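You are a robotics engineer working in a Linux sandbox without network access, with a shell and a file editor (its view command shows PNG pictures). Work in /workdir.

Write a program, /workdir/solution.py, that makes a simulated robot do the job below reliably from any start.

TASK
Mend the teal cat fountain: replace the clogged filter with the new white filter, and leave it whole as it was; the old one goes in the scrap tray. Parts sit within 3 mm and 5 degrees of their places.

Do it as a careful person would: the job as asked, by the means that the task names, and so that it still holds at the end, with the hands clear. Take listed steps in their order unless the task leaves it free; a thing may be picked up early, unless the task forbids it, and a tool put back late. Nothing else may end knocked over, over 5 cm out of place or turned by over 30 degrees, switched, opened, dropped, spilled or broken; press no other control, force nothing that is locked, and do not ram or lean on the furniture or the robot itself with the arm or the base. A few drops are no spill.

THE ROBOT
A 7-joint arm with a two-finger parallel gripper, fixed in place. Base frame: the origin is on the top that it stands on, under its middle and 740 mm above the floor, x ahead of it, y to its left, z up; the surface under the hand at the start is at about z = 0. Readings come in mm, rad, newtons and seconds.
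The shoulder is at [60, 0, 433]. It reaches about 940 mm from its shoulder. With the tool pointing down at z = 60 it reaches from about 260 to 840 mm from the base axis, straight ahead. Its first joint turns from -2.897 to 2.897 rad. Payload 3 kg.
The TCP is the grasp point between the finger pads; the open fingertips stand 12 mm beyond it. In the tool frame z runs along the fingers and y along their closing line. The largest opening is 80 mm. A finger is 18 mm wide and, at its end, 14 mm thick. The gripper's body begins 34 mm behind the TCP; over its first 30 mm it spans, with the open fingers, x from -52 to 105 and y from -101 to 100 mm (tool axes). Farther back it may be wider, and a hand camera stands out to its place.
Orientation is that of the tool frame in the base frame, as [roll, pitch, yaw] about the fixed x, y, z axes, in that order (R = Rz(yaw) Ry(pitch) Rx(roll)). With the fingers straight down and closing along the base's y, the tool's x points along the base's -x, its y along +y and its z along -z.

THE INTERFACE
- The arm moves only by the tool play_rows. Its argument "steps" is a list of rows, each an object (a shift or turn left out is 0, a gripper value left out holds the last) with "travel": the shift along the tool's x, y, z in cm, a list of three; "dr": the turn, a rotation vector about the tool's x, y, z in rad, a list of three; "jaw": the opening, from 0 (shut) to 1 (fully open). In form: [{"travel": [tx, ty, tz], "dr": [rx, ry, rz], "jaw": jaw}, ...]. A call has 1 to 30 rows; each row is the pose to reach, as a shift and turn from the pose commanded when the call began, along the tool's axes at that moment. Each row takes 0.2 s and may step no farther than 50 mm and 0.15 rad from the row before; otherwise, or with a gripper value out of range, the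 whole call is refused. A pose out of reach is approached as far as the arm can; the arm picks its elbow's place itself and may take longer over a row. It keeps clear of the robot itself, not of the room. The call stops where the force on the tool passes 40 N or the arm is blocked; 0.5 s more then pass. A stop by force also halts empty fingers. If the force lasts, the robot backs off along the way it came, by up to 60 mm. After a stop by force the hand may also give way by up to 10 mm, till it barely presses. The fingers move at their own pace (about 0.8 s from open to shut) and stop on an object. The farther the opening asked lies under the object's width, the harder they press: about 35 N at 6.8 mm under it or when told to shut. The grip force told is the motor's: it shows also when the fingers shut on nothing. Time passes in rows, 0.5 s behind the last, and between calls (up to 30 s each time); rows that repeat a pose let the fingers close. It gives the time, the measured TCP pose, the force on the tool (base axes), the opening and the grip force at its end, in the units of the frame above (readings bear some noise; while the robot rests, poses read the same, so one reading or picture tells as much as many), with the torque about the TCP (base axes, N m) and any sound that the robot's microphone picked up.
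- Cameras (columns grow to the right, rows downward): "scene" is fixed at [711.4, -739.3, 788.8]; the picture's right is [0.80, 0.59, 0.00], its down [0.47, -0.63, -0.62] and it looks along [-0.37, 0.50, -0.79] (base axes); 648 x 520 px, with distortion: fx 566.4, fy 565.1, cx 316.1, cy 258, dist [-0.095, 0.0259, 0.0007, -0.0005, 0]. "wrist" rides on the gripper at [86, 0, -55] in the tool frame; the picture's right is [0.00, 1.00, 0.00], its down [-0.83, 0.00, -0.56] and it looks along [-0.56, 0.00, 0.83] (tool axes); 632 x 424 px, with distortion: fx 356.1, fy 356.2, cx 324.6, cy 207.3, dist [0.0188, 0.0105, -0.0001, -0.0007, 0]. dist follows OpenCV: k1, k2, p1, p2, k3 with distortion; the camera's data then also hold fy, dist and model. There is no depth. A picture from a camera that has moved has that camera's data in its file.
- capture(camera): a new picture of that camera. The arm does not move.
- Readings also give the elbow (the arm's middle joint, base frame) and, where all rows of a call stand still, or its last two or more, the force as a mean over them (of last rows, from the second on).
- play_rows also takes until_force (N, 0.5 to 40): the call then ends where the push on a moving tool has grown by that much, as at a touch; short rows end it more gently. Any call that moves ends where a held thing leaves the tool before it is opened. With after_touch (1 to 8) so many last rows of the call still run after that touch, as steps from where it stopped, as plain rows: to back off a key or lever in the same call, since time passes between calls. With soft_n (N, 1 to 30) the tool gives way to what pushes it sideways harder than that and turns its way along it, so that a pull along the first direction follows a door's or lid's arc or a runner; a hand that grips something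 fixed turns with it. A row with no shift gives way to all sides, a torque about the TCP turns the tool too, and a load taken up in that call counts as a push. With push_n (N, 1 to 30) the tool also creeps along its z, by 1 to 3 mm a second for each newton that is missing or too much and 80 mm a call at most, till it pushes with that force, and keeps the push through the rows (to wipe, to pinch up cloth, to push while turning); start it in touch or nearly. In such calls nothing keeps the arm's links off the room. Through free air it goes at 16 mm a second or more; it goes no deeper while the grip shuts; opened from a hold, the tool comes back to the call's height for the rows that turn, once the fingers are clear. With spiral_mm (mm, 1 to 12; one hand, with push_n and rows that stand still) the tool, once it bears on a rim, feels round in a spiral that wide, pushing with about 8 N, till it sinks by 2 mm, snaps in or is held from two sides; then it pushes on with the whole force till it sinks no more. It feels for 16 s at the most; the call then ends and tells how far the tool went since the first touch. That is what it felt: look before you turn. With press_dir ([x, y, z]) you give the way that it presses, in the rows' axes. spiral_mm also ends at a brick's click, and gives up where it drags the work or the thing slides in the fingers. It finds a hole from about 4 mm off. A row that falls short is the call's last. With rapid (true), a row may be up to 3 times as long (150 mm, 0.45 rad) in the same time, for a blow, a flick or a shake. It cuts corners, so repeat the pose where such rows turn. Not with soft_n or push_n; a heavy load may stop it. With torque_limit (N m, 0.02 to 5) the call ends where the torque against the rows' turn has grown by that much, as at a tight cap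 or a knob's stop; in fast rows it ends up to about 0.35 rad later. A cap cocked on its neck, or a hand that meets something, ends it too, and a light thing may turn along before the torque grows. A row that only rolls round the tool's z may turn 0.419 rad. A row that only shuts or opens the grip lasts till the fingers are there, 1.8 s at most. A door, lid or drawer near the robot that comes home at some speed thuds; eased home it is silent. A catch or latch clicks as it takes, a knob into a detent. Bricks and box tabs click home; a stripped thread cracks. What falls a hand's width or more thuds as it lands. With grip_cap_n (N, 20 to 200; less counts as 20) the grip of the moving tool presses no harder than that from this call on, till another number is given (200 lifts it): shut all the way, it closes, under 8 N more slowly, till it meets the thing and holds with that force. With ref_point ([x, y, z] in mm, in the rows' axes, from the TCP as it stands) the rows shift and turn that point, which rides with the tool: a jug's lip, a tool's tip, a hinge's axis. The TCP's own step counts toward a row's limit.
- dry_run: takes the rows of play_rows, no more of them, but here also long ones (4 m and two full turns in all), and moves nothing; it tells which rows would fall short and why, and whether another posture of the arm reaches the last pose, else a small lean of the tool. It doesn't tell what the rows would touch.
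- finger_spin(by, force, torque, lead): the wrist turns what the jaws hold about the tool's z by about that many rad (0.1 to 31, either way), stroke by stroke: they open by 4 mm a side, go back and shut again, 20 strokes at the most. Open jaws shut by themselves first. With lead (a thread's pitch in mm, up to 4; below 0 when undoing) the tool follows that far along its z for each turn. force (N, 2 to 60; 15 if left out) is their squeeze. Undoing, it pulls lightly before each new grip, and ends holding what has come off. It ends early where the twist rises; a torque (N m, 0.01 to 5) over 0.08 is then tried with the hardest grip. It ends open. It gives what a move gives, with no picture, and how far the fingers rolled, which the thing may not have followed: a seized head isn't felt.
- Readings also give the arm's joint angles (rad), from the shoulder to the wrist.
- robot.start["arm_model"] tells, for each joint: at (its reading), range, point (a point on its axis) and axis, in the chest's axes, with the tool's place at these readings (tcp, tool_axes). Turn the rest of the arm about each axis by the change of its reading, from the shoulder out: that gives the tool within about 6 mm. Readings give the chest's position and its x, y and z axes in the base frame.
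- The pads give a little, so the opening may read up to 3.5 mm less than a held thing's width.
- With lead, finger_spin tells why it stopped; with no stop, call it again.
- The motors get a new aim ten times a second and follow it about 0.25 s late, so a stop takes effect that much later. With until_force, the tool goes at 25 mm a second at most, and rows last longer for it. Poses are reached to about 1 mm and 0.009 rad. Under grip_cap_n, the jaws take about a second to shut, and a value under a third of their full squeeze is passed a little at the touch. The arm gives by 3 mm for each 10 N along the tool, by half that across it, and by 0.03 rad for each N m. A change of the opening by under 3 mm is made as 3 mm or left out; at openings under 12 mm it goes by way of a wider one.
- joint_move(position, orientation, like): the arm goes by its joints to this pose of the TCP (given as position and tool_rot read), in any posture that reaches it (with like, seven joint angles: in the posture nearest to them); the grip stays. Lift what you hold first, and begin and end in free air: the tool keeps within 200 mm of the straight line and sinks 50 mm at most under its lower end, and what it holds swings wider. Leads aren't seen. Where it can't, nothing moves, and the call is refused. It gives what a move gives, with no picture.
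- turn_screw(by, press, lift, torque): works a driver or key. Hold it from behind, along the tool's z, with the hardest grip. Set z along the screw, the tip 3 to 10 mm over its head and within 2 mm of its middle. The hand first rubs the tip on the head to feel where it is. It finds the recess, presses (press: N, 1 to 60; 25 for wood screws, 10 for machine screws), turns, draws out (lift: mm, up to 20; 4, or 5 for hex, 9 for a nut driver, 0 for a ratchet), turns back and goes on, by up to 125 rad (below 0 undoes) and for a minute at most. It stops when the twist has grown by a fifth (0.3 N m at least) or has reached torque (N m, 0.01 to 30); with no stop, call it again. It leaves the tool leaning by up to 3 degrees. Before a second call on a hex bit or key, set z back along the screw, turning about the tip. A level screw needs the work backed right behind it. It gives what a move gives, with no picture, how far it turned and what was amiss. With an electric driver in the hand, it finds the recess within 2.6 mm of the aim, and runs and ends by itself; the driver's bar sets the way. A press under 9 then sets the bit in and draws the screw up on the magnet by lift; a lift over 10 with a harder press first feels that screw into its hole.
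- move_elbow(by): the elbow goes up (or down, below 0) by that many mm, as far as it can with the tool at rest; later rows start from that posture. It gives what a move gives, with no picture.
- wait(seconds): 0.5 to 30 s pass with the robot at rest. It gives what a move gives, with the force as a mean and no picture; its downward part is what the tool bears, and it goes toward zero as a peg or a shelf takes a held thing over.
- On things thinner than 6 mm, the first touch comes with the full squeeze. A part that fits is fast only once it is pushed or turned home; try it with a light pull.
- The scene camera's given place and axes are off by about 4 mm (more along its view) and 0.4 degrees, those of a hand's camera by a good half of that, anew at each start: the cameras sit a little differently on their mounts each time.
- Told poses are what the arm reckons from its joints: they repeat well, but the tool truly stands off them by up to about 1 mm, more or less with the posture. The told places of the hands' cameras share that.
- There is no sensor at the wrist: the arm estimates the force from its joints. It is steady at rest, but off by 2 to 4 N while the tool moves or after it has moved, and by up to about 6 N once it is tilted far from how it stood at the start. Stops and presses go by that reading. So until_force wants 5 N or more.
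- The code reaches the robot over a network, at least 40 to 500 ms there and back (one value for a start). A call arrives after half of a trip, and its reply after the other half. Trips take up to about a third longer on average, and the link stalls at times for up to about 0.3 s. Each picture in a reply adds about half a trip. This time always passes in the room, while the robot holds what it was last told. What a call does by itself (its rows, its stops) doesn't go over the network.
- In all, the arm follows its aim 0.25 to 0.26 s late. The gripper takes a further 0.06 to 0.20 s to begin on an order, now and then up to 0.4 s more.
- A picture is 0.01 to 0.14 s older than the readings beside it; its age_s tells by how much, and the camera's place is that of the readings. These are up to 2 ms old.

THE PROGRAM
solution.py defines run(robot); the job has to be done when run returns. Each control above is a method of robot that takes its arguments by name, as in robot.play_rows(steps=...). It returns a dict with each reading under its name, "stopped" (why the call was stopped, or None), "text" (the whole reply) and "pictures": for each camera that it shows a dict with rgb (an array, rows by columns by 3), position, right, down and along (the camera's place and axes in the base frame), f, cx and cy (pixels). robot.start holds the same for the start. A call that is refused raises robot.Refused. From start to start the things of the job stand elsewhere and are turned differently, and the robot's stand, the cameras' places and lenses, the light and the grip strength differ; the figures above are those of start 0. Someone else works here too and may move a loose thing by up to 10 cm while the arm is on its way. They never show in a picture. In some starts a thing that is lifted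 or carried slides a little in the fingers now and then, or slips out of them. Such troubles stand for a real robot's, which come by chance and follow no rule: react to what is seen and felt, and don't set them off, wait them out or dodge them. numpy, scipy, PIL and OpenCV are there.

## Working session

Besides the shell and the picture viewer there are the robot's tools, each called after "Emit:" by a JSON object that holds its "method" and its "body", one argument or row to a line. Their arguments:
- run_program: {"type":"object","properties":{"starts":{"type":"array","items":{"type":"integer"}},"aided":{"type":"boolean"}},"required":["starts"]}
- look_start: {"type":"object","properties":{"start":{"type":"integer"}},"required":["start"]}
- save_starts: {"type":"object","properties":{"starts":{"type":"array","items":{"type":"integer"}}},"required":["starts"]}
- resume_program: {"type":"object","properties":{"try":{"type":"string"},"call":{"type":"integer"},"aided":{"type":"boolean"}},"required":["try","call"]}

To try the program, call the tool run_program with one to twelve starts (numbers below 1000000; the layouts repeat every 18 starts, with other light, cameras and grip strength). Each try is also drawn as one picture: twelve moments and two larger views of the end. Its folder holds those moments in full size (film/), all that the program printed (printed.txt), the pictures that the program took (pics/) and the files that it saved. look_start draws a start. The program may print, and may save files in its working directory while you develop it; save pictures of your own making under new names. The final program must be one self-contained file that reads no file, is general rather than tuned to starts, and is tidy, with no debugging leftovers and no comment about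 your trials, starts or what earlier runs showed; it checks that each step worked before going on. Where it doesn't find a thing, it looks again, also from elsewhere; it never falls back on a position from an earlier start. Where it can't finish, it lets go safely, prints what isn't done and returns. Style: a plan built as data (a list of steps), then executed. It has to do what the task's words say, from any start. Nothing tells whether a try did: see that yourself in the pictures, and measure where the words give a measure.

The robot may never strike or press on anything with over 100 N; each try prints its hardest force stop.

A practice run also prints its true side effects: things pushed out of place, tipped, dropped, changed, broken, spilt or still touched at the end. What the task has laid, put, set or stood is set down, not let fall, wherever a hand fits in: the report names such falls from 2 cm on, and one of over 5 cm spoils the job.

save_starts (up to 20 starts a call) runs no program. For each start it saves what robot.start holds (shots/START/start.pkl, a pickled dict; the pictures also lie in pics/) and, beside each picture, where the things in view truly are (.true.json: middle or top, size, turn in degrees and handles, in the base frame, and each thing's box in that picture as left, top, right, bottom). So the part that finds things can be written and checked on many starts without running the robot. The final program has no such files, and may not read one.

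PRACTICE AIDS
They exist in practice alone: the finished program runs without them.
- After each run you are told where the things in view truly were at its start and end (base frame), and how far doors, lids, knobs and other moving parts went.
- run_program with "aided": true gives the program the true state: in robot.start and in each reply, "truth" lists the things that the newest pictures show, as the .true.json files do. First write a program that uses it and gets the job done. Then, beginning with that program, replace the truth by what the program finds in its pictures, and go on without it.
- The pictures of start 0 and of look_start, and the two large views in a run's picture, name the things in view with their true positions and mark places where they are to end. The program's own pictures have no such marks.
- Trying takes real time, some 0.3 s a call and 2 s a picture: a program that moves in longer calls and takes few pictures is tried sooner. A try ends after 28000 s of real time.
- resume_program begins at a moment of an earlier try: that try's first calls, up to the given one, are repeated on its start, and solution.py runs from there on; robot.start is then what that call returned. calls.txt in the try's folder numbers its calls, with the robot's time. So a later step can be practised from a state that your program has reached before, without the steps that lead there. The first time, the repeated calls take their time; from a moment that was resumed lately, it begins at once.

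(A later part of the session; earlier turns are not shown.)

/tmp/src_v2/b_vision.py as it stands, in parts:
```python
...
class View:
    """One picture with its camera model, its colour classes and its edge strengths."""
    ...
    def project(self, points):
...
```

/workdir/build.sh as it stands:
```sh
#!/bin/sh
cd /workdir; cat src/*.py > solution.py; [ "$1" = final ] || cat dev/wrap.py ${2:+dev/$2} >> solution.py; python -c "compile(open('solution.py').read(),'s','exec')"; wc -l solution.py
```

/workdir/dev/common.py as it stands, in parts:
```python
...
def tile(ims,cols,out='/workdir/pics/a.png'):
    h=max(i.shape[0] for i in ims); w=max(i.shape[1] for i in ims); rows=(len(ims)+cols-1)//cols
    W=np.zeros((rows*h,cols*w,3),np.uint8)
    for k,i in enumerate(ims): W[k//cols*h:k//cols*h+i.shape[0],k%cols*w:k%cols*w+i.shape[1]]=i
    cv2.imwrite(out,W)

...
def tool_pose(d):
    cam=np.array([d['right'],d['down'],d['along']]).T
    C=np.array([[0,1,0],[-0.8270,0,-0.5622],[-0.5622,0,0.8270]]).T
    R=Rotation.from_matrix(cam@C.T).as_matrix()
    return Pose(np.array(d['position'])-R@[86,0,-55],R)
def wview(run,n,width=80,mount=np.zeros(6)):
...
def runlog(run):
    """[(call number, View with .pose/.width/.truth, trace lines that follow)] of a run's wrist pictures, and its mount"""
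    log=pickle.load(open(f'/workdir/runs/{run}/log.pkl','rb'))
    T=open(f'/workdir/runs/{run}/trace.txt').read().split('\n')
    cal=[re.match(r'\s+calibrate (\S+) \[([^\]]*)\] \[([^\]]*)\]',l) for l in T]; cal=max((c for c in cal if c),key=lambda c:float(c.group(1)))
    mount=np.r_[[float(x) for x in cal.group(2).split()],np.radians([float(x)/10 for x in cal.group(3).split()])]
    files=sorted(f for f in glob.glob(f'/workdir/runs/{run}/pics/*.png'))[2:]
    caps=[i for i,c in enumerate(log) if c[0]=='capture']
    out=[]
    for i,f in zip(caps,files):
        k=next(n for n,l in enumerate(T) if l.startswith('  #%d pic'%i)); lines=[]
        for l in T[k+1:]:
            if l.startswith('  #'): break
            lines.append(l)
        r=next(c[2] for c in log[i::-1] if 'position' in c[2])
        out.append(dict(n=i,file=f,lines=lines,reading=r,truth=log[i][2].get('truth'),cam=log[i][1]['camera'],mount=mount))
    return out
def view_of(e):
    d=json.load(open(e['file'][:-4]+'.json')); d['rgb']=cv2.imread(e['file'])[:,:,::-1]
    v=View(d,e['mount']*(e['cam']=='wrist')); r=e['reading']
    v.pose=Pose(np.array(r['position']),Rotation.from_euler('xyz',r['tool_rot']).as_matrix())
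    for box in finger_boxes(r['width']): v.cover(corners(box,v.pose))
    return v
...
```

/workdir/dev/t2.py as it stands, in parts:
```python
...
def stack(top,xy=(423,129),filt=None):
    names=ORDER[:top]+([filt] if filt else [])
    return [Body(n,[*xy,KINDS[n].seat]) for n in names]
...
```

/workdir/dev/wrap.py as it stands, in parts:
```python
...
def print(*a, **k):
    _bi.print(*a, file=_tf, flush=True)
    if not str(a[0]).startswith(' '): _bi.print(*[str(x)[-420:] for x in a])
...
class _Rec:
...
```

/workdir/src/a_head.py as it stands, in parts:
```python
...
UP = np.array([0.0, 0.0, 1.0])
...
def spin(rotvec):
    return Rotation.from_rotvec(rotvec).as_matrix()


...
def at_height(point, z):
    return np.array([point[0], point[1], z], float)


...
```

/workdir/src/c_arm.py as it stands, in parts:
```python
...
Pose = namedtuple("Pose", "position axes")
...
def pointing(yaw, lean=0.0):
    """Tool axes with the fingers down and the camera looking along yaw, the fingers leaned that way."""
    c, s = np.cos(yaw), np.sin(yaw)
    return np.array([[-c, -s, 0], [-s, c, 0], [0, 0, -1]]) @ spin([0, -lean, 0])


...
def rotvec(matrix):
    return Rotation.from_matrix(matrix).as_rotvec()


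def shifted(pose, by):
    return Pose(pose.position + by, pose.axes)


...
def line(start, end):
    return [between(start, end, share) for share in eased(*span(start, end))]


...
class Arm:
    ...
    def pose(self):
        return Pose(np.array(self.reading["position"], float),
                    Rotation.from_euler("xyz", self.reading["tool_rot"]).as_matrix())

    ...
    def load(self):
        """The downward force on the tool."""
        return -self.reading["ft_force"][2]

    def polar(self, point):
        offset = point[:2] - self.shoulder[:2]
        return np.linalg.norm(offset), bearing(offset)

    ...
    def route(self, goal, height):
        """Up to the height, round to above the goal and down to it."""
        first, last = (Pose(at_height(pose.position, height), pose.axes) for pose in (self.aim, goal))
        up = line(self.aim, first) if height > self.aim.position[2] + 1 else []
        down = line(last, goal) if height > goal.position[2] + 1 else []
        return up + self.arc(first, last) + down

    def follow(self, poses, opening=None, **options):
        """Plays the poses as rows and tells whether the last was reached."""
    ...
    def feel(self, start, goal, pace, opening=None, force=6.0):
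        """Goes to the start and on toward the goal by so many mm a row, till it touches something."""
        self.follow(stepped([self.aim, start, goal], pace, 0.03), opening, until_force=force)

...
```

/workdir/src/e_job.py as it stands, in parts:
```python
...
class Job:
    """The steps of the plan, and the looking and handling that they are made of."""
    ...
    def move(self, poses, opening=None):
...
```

```bash
cd /workdir && cat > /tmp/f2.py <<'E'
from common import *
ims=[]
for s in (25,7,43,10,46,31):
    d=pickle.load(open(f'/workdir/shots/{s}/start.pkl','rb')); im=d['pictures']['scene']['rgb'][:,:,::-1].copy()
    cv2.putText(im,str(s)+' '+str(np.round(d['pictures']['scene']['position'])),(4,14),0,0.5,(0,255,255),1); ims.append(cv2.resize(im,None,fx=.8,fy=.8,interpolation=cv2.INTER_AREA))
tile(ims,3)
E
PYTHONPATH=$PYTHONPATH:dev python /tmp/f2.py; python - <<'E'
import pickle
log=pickle.load(open('/workdir/runs/027_start25/log.pkl','rb'))
for n,kw,o in log:
    if n=='move_elbow': print(o['text'][:300], o['stopped'])
print(log[0][2].keys())
E
```

```text
Traceback (most recent call last):
  File "<stdin>", line 2, in <module>
FileNotFoundError: [Errno 2] No such file or directory: '/workdir/runs/027_start25/log.pkl'
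```

View /workdir/pics/a.png

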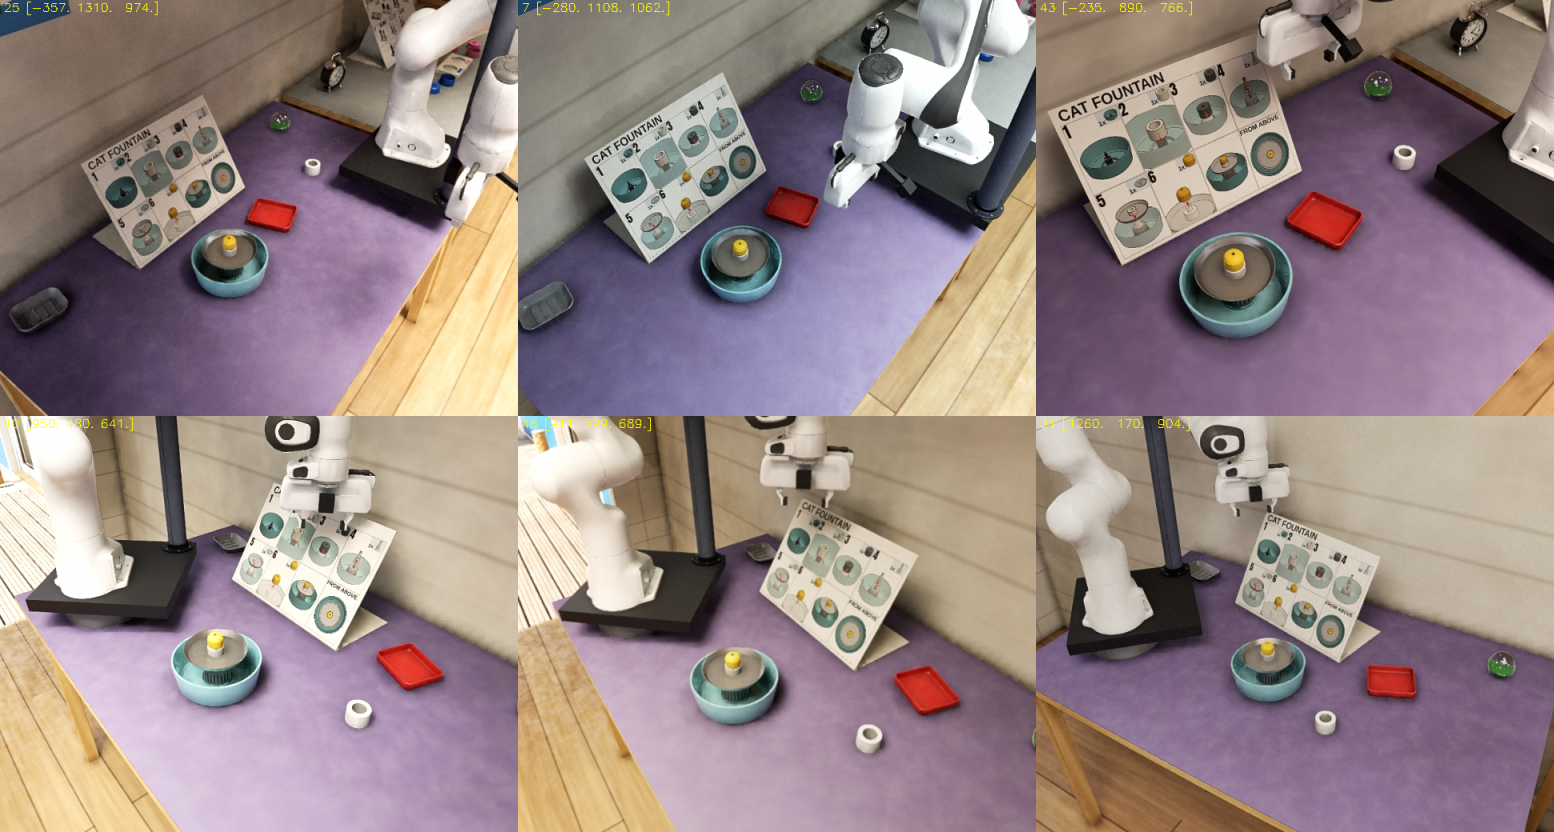

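```bash
cd /workdir && cat > /tmp/f3.py <<'E'
from common import *
def ray(s,u,v):
    d=pickle.load(open(f'/workdir/shots/{s}/start.pkl','rb')); V=View(d['pictures']['scene'])
    K=np.array([[V.focal[0],0,V.centre[0]],[0,V.focal[1],V.centre[1]],[0,0,1]])
    x,y=cv2.undistortPoints(np.array([[[u/.8,v/.8]]],float),K,V.dist)[0,0]; r=V.axes@[x,y,1]
    return V.origin+r*(100-V.origin[2])/r[2]
print(ray(7,988-518,208),ray(10,177,546-416),ray(46,708-518,557-416),ray(31,1175-1036,568-416))
for s in (25,7,10,31,46): 
    d=pickle.load(open(f'/workdir/shots/{s}/start.pkl','rb')); print(s,np.array(d['arm_model']['point'])[2:]+d['chest position'])
print([k for k in d])
E
PYTHONPATH=$PYTHONPATH:dev python /tmp/f3.py; cat runs/027_start25/calls.txt | cut -c1-250
```

```text
[-180.16  177.36  100.  ] [-194.54  165.89  100.  ] [-172.67  173.62  100.  ] [-182.18  175.66  100.  ]
25 [[-187.3  -53.   622.3]
 [-208.    26.7  617.5]
 [-256.4  411.8  557.5]
 [-256.4  411.8  557.5]
 [-251.8  499.6  450.5]]
7 [[ 59.4   6.5 749.1]
 [ 53.6  88.8 747.3]
 [ 31.7 398.3 506.5]
 [ 31.7 398.3 506.5]
 [ 25.5 486.2 399.6]]
10 [[  6.3  84.8 732.6]
 [  0.2 163.7 709.2]
 [ -1.1 470.7 464.2]
 [ -1.1 470.7 464.2]
 [  3.8 558.6 357.2]]
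31 [[ 16.9 -77.  736.7]
 [ -8.1   0.  752.7]
 [-49.8 318.9 527.3]
 [-49.8 318.9 527.3]
 [-54.6 406.8 420.3]]
46 [[ 39.7 -37.5 746.1]
 [ 20.9  42.4 754.5]
 [-33.7 369.9 544.7]
 [-33.7 369.9 544.7]
 [-45.5 457.1 437.7]]
['stopped', 'text', 'time', 'position', 'tool_rot', 'ft_force', 'ft_torque', 'width', 'grip_force', 'joint angles', 'elbow', 'chest position', 'chest axes', 'pictures', 'arm_model']
1 1.1 s play_rows
2 6.2 s play_rows
3 7.4 s play_rows
4 9.7 s play_rows
5 11.1 s move_elbow
```

View /workdir/runs/027_start25/film.png

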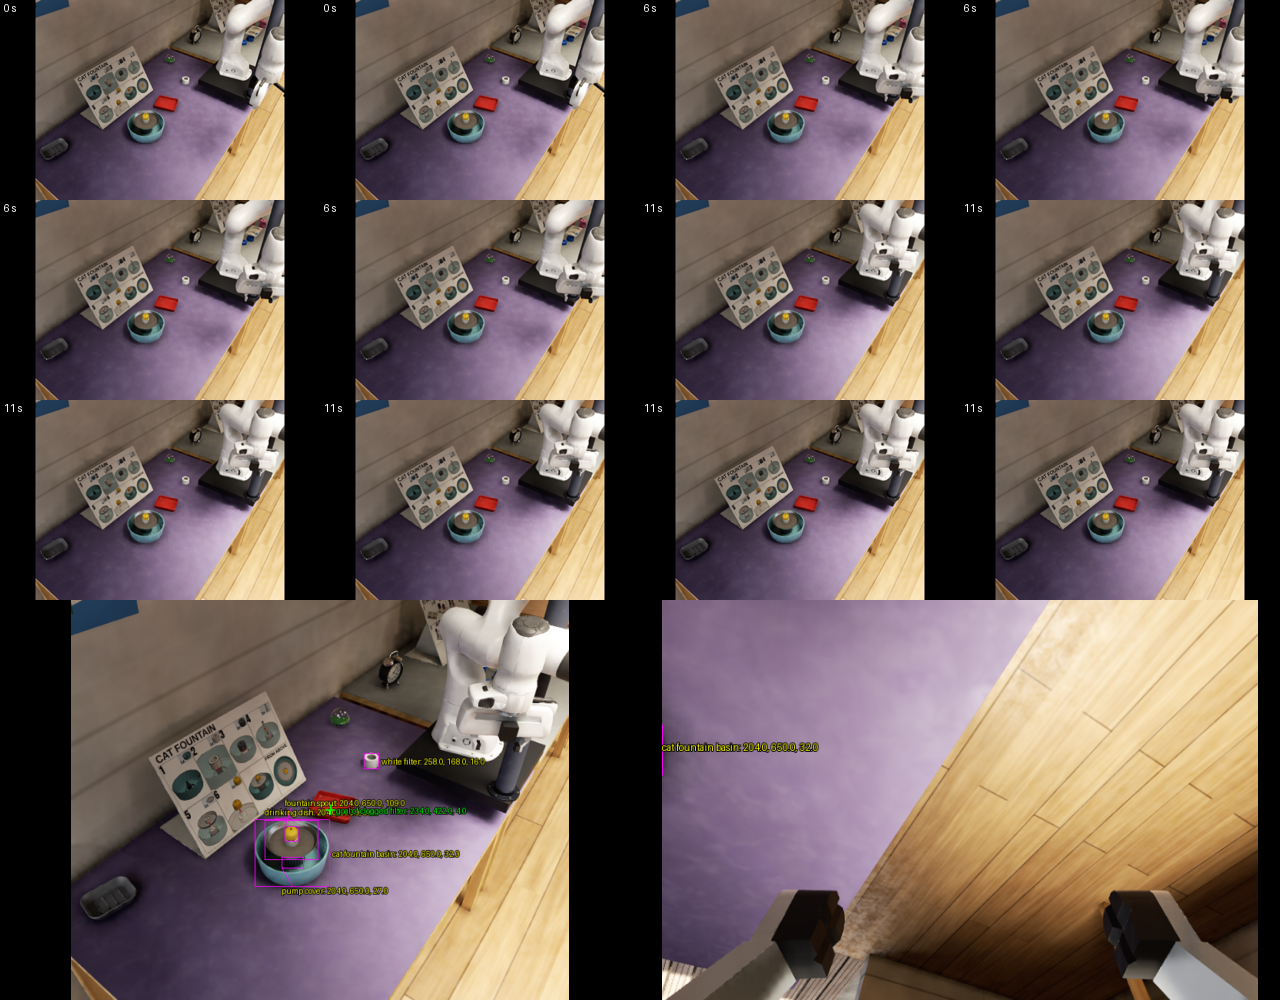

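```bash
cd /workdir && cat > dev/x6.py <<'E'

def run(robot):
    job=Job(robot); arm=job.arm; start=arm.aim
    r0,b0=arm.polar(start.position)
    def P(r,b,z): return Pose(at_height(arm.shoulder+spin(UP*b)[:,0]*r,z),pointing(b))
    def dry(tag,poses):
        rows=[{"travel": ((p.position - start.position) @ start.axes / 10).tolist(),"dr": rotvec(start.axes.T @ p.axes).tolist()} for p in poses]
        try: o=robot.dry_run(steps=rows); print(tag,o['text'][:330].replace('\n',' | '))
        except robot.Refused as e: print(tag,'refused',e)
    for r,z in ((500,500),(450,650),(350,780),(200,850),(300,350),(300,600),(150,700)):
        dry(f'r{r} z{z}',[P(r0,b0,351),P(r,b0,z)]+[P(r,b,z) for b in np.linspace(b0,1.3,6)[1:]]+[P(500,1.3,350)])
    for r,z in ((150,700),(120,800),(200,600)):
        dry(f'back r{r} z{z}',[P(r0,b0,351),P(450,2.8,500),P(r,2.8,z)]+[P(r,b,z) for b in np.linspace(2.8,1.3,6)[1:]]+[P(500,1.3,350)])
E
./build.sh dev x6.py
```

```text
1427 solution.py
```

Emit:
{"method": "run_program", "body": {
  "starts": [25],
  "aided": true
}}

```text
start 25: the program ran to its end; ended at 2 s after 10 calls; force stops 0; side effects: none; picture: runs/028_start25/film.png
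truly, at the start (base frame, mm): cat fountain basin middle [204.0, 650.0, 32.0], turned -132.0 degrees; white filter middle [258.0, 168.0, 16.0], turned -96.0 degrees; drinking dish middle [204.0, 650.0, 85.0], turned -132.0 degrees; pump cover middle [204.0, 650.0, 27.0], turned -132.0 degrees; fountain spout middle [204.0, 650.0, 109.0], turned -132.0 degrees; scrap top [234.0, 422.0, 4.0], turned -162.0 degrees
truly, at the end (base frame, mm): cat fountain basin middle [204.0, 650.0, 32.0], turned -132.0 degrees; white filter middle [258.0, 168.0, 16.0], turned -96.0 degrees; drinking dish middle [204.0, 650.0, 85.0], turned -132.0 degrees; pump cover middle [204.0, 650.0, 27.0], turned -132.0 degrees; fountain spout middle [204.0, 650.0, 109.0], turned -132.0 degrees; scrap top [234.0, 422.0, 4.0], turned -162.0 degrees
r500 z500 would fall short: row 4, 5, 6, 7, 8 (row 4: the arm would meet the robot's body; short by 41.0 mm and 0.087 rad; another posture of the arm reaches the last pose)
r450 z650 would fall short: row 3, 4, 5, 6, 7, 8 (row 3: the arm would meet the robot's body; short by 37.0 mm and 0.087 rad; another posture of the arm reaches the last pose)
r350 z780 would fall short: row 2, 3, 4, 5, 6, 7, 8 (row 2: the arm would meet the robot's body; short by 155.0 mm and 0.0 rad; another posture of the arm reaches the last pose)
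r200 z850 would fall short: row 2, 3, 4, 5, 6, 7, 8 (row 2: the arm would meet the robot's body; short by 318.0 mm and 0.0 rad; another posture of the arm reaches the last pose)
r300 z350 would fall short: row 2, 3, 4, 5, 6, 7, 8 (row 2: the arm would meet the robot's body; short by 96.0 mm and 0.0 rad; another posture of the arm reaches the last pose)
r300 z600 would fall short: row 2, 3, 4, 5, 6, 7, 8 (row 2: the arm would meet the robot's body; short by 127.0 mm and 0.0 rad; another posture of the arm reaches the last pose)
r150 z700 would fall short: row 2, 3, 4, 5, 6, 7, 8 (row 2: the arm would meet the robot's body; short by 314.0 mm and 0.0 rad; another posture of the arm reaches the last pose)
back r150 z700 would fall short: row 3, 4, 5, 6, 7, 8, 9 (row 3: the arm would meet the robot's body; short by 217.0 mm and 0.0 rad; another posture of the arm reaches the last pose)
back r120 z800 would fall short: row 3, 4, 5, 6, 7, 8, 9 (row 3: the arm would meet the robot's body; short by 283.0 mm and 0.0 rad; another posture of the arm reaches the last pose)
back r200 z600 would fall short: row 3, 4, 5, 6, 7, 8, 9 (row 3: the arm would meet the robot's body; short by 140.0 mm and 0.0 rad; another posture of the arm reaches the last pose)
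```

```bash
cd /workdir && cat > dev/x6.py <<'E'

def run(robot):
    rec=_Rec(robot); job=Job(rec); arm=job.arm; start=arm.aim
    r0,b0=arm.polar(start.position)
    def P(r,b,z): return Pose(at_height(arm.shoulder+spin(UP*b)[:,0]*r,z),pointing(b))
    def dry(tag,poses):
        rows=[{"travel": ((p.position - start.position) @ start.axes / 10).tolist(),"dr": rotvec(start.axes.T @ p.axes).tolist()} for p in poses]
        try: o=robot.dry_run(steps=rows); print(tag,o['text'][:150].replace('\n',' | '),{k:v for k,v in o.items() if k!='text'} if tag=='x' else '')
        except robot.Refused as e: print(tag,'refused',e)
    dry('x',[P(r0,b0,351)]); dry('x',[P(r0,b0,351),P(r0,1.3,351)])
    for r,z in ((150,700),(120,750),(180,600),(100,650)):
        dry(f'back r{r} z{z}',[P(r0,b0,351),P(450,3.1,450),P(r,3.1,z)]+[P(r,b,z) for b in np.linspace(3.1,1.3,6)[1:]]+[P(400,1.3,400)])
    try:
        for r,b,z in ((450,3.1,450),(130,3.1,700),(130,1.3,700),(400,1.3,400)):
            job.move(arm.route(P(r,b,z),max(z,arm.aim.position[2]))); print(arm.reading['position'],arm.reading['joint angles'],arm.reading['elbow'])
    except Trouble as t: print(t,arm.reading['text'][:300])
E
./build.sh dev x6.py
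```

```text
1430 solution.py
```

Emit:
{"method": "run_program", "body": {
  "starts": [25],
  "aided": true
}}

```text
start 25: the program ran to its end; ended at 28 s after 13 calls; force stops 0; side effects: none; picture: runs/029_start25/film.png
truly, at the start (base frame, mm): cat fountain basin middle [204.0, 650.0, 32.0], turned -132.0 degrees; white filter middle [258.0, 168.0, 16.0], turned -96.0 degrees; drinking dish middle [204.0, 650.0, 85.0], turned -132.0 degrees; pump cover middle [204.0, 650.0, 27.0], turned -132.0 degrees; fountain spout middle [204.0, 650.0, 109.0], turned -132.0 degrees; scrap top [234.0, 422.0, 4.0], turned -162.0 degrees
truly, at the end (base frame, mm): cat fountain basin middle [204.0, 650.0, 32.0], turned -132.0 degrees; white filter middle [258.0, 168.0, 16.0], turned -96.0 degrees; drinking dish middle [204.0, 650.0, 85.0], turned -132.0 degrees; pump cover middle [204.0, 650.0, 27.0], turned -132.0 degrees; fountain spout middle [204.0, 650.0, 109.0], turned -132.0 degrees; scrap top [234.0, 422.0, 4.0], turned -162.0 degrees; scrap tray middle [234.0, 422.0, 11.0], turned -162.0 degrees
x every row is in reach ilt': 0, 'foot_top_z': [75.0, 95.0]}, {'name': 'pump cover', 'centre': [204.0, 650.0, 27.0], 'size': [56.0, 56.0, 39.0], 'yaw': -132.0, 'tilt': 0, 'foot_top_z': [7.0, 46.0]}, {'name': 'fountain spout', 'centre': [204.0, 650.0, 109.0], 'size': [32.0, 32.0, 24.0], 'yaw': -132.0, 'tilt': 0, 'foot_top_z': [97.0, 121.0]}, {'name': 'scrap', 'top': [234.0, 422.0, 4.0], 'size': [114.0, 94.0], 'yaw': -162.0}], 'pictures': {}}
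x would fall short: row 2 (row 2: the arm would meet the robot's body; short by 261.0 mm and 0.454 rad; another posture of the arm reaches the last pose ilt': 0, 'foot_top_z': [75.0, 95.0]}, {'name': 'pump cover', 'centre': [204.0, 650.0, 27.0], 'size': [56.0, 56.0, 39.0], 'yaw': -132.0, 'tilt': 0, 'foot_top_z': [7.0, 46.0]}, {'name': 'fountain spout', 'centre': [204.0, 650.0, 109.0], 'size': [32.0, 32.0, 24.0], 'yaw': -132.0, 'tilt': 0, 'foot_top_z': [97.0, 121.0]}, {'name': 'scrap', 'top': [234.0, 422.0, 4.0], 'size': [114.0, 94.0], 'yaw': -162.0}], 'pictures': {}}
back r150 z700 every row is in reach 
back r120 z750 every row is in reach 
back r180 z600 every row is in reach 
back r100 z650 every row is in reach 
[-389.1, 19.0, 449.7] [1.836, -0.742, 1.068, 2.313, 0.661, 1.307, -0.532] [39.1, -197.0, 693.0]
[-69.9, 4.9, 700.7] [2.1, -1.223, 0.204, 2.145, 0.239, 2.197, -0.789] [181.9, -241.1, 616.9]
[94.4, 125.0, 700.8] [1.326, -1.126, -0.005, 2.171, -0.005, 2.094, 0.023] [0.2, -242.1, 643.9]
[168.0, 384.8, 400.3] [1.337, -0.419, -0.038, 2.587, -0.019, 0.97, 0.014] [51.0, -52.2, 754.8]
```

```bash
cd /workdir && cat > /tmp/f4.py <<'E'
from common import *
ims=[]
E=runlog('022_start2')
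for want in (80,37):
    e=next(e for e in E if abs(e['reading']['width']-want)<2 and e['cam']=='wrist'); v=view_of(e); half=e['reading']['width']/2
    S=7; y,z=np.meshgrid(np.arange(-10,65,1/S),np.arange(20,-50,-1/S))
    P=np.stack([np.full_like(y,9),y+half,z],-1)@v.pose.axes.T+v.pose.position
    im=cv2.remap(v.rgb[:,:,::-1].copy(),v.project(P).astype(np.float32),None,cv2.INTER_CUBIC)
    im=(255*(im/255.)**.6).astype(np.uint8)
    for k in range(-10,65,10): cv2.line(im,((k+10)*S,0),((k+10)*S,2000),(0,255,255),1); cv2.putText(im,str(k),((k+10)*S+2,12),0,.4,(0,255,255))
    for k in range(20,-50,-10): cv2.line(im,(0,(20-k)*S),(2000,(20-k)*S),(0,255,255),1); cv2.putText(im,str(k),(2,(20-k)*S-2),0,.4,(0,255,255))
    ims.append(im)
tile(ims,2)
E
PYTHONPATH=$PYTHONPATH:dev python /tmp/f4.py
```

```text
(no output)
```

View /workdir/pics/a.png

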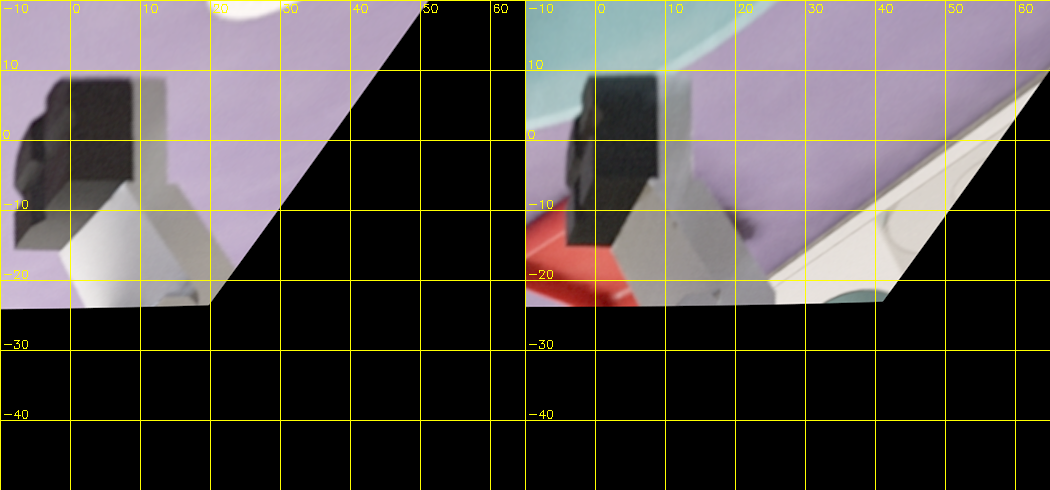

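```bash
cd /workdir && cat > dev/x6.py <<'E'

def run(robot):
    rec=_Rec(robot); job=Job(rec); arm=job.arm
    spot=np.array([560,-110,0.]); b=arm.polar(spot)[1]
    for yaw,leans in ((b,(0,-0.7,-0.9,-1.1,-1.3)),(b+np.pi,(0.4,0.55,0.7,0.9))):
        arm.follow(arm.route(Pose(at_height(spot,150),pointing(yaw)),max(150,arm.aim.position[2])),31)
        for lean in leans:
            A=pointing(yaw,lean); z0=max(30,52*np.sin(-lean)-34*np.cos(lean)+15,105*np.sin(lean)-34*np.cos(lean)+15)
            arm.follow(line(arm.aim,Pose(at_height(spot,z0+30),A))); arm.follow(line(arm.aim,Pose(at_height(spot,z0),A)))
            arm.feel(arm.aim,Pose(at_height(spot,0),A),2.5,force=6)
            z=arm.pose.position[2]; print(lean,z,'model',round(max(52*np.sin(-lean),105*np.sin(lean))-34*np.cos(lean),1),arm.reading['stopped'] and arm.reading['stopped'][:30],arm.reading['ft_torque'])
            arm.follow(line(arm.aim,shifted(arm.aim,UP*50)))
E
./build.sh dev x6.py
```

```text
1426 solution.py
```

Emit:
{"method": "run_program", "body": {
  "starts": [23],
  "aided": true
}}

```text
start 23: the program ran to its end; ended at 92 s after 41 calls; force stops 0; side effects: none; picture: runs/030_start23/film.png
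truly, at the start (base frame, mm): cat fountain basin middle [423.0, 129.0, 32.0], turned -3.0 degrees; white filter middle [631.0, 78.0, 16.0], turned -102.0 degrees; drinking dish middle [423.0, 129.0, 85.0], turned -3.0 degrees; pump cover middle [423.0, 129.0, 27.0], turned -3.0 degrees; fountain spout middle [423.0, 129.0, 109.0], turned -3.0 degrees; scrap top [776.0, 119.0, 4.0], turned 26.0 degrees; leaflet middle [426.0, 373.0, 133.0], turned 2.0 degrees
truly, at the end (base frame, mm): cat fountain basin middle [423.0, 129.0, 32.0], turned -3.0 degrees; white filter middle [631.0, 78.0, 16.0], turned -102.0 degrees; drinking dish middle [423.0, 129.0, 85.0], turned -3.0 degrees; pump cover middle [423.0, 129.0, 27.0], turned -3.0 degrees; riser pipe middle [423.0, 129.0, 78.0], turned -3.0 degrees; fountain spout middle [423.0, 129.0, 109.0], turned -3.0 degrees; scrap top [776.0, 119.0, 4.0], turned 26.0 degrees; scrap tray middle [776.0, 119.0, 11.0], turned 26.0 degrees
0 12.3 model -34.0 stopped in row 11: the force o [0.05, 0.06, -0.01]
-0.7 15.2 model 7.5 stopped in row 10: the force o [0.05, -0.1, -0.03]
-0.9 14.7 model 19.6 stopped in row 11: the force o [0.0, -0.43, 0.02]
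-1.1 25.9 model 30.9 stopped in row 11: the force o [-0.11, -0.65, -0.12]
-1.3 70.3 model 41.0 None [-0.03, -0.46, -0.15]
0.4 14.4 model 9.6 stopped in row 9: the force on [-0.15, -0.05, -0.02]
0.55 14.8 model 25.9 stopped in row 14: the force o [-0.03, -0.45, 0.01]
0.7 23.6 model 41.6 stopped in row 16: the force o [0.0, -0.27, -0.02]
0.9 43.6 model 61.1 stopped in row 16: the force o [-0.12, -0.37, -0.04]
```

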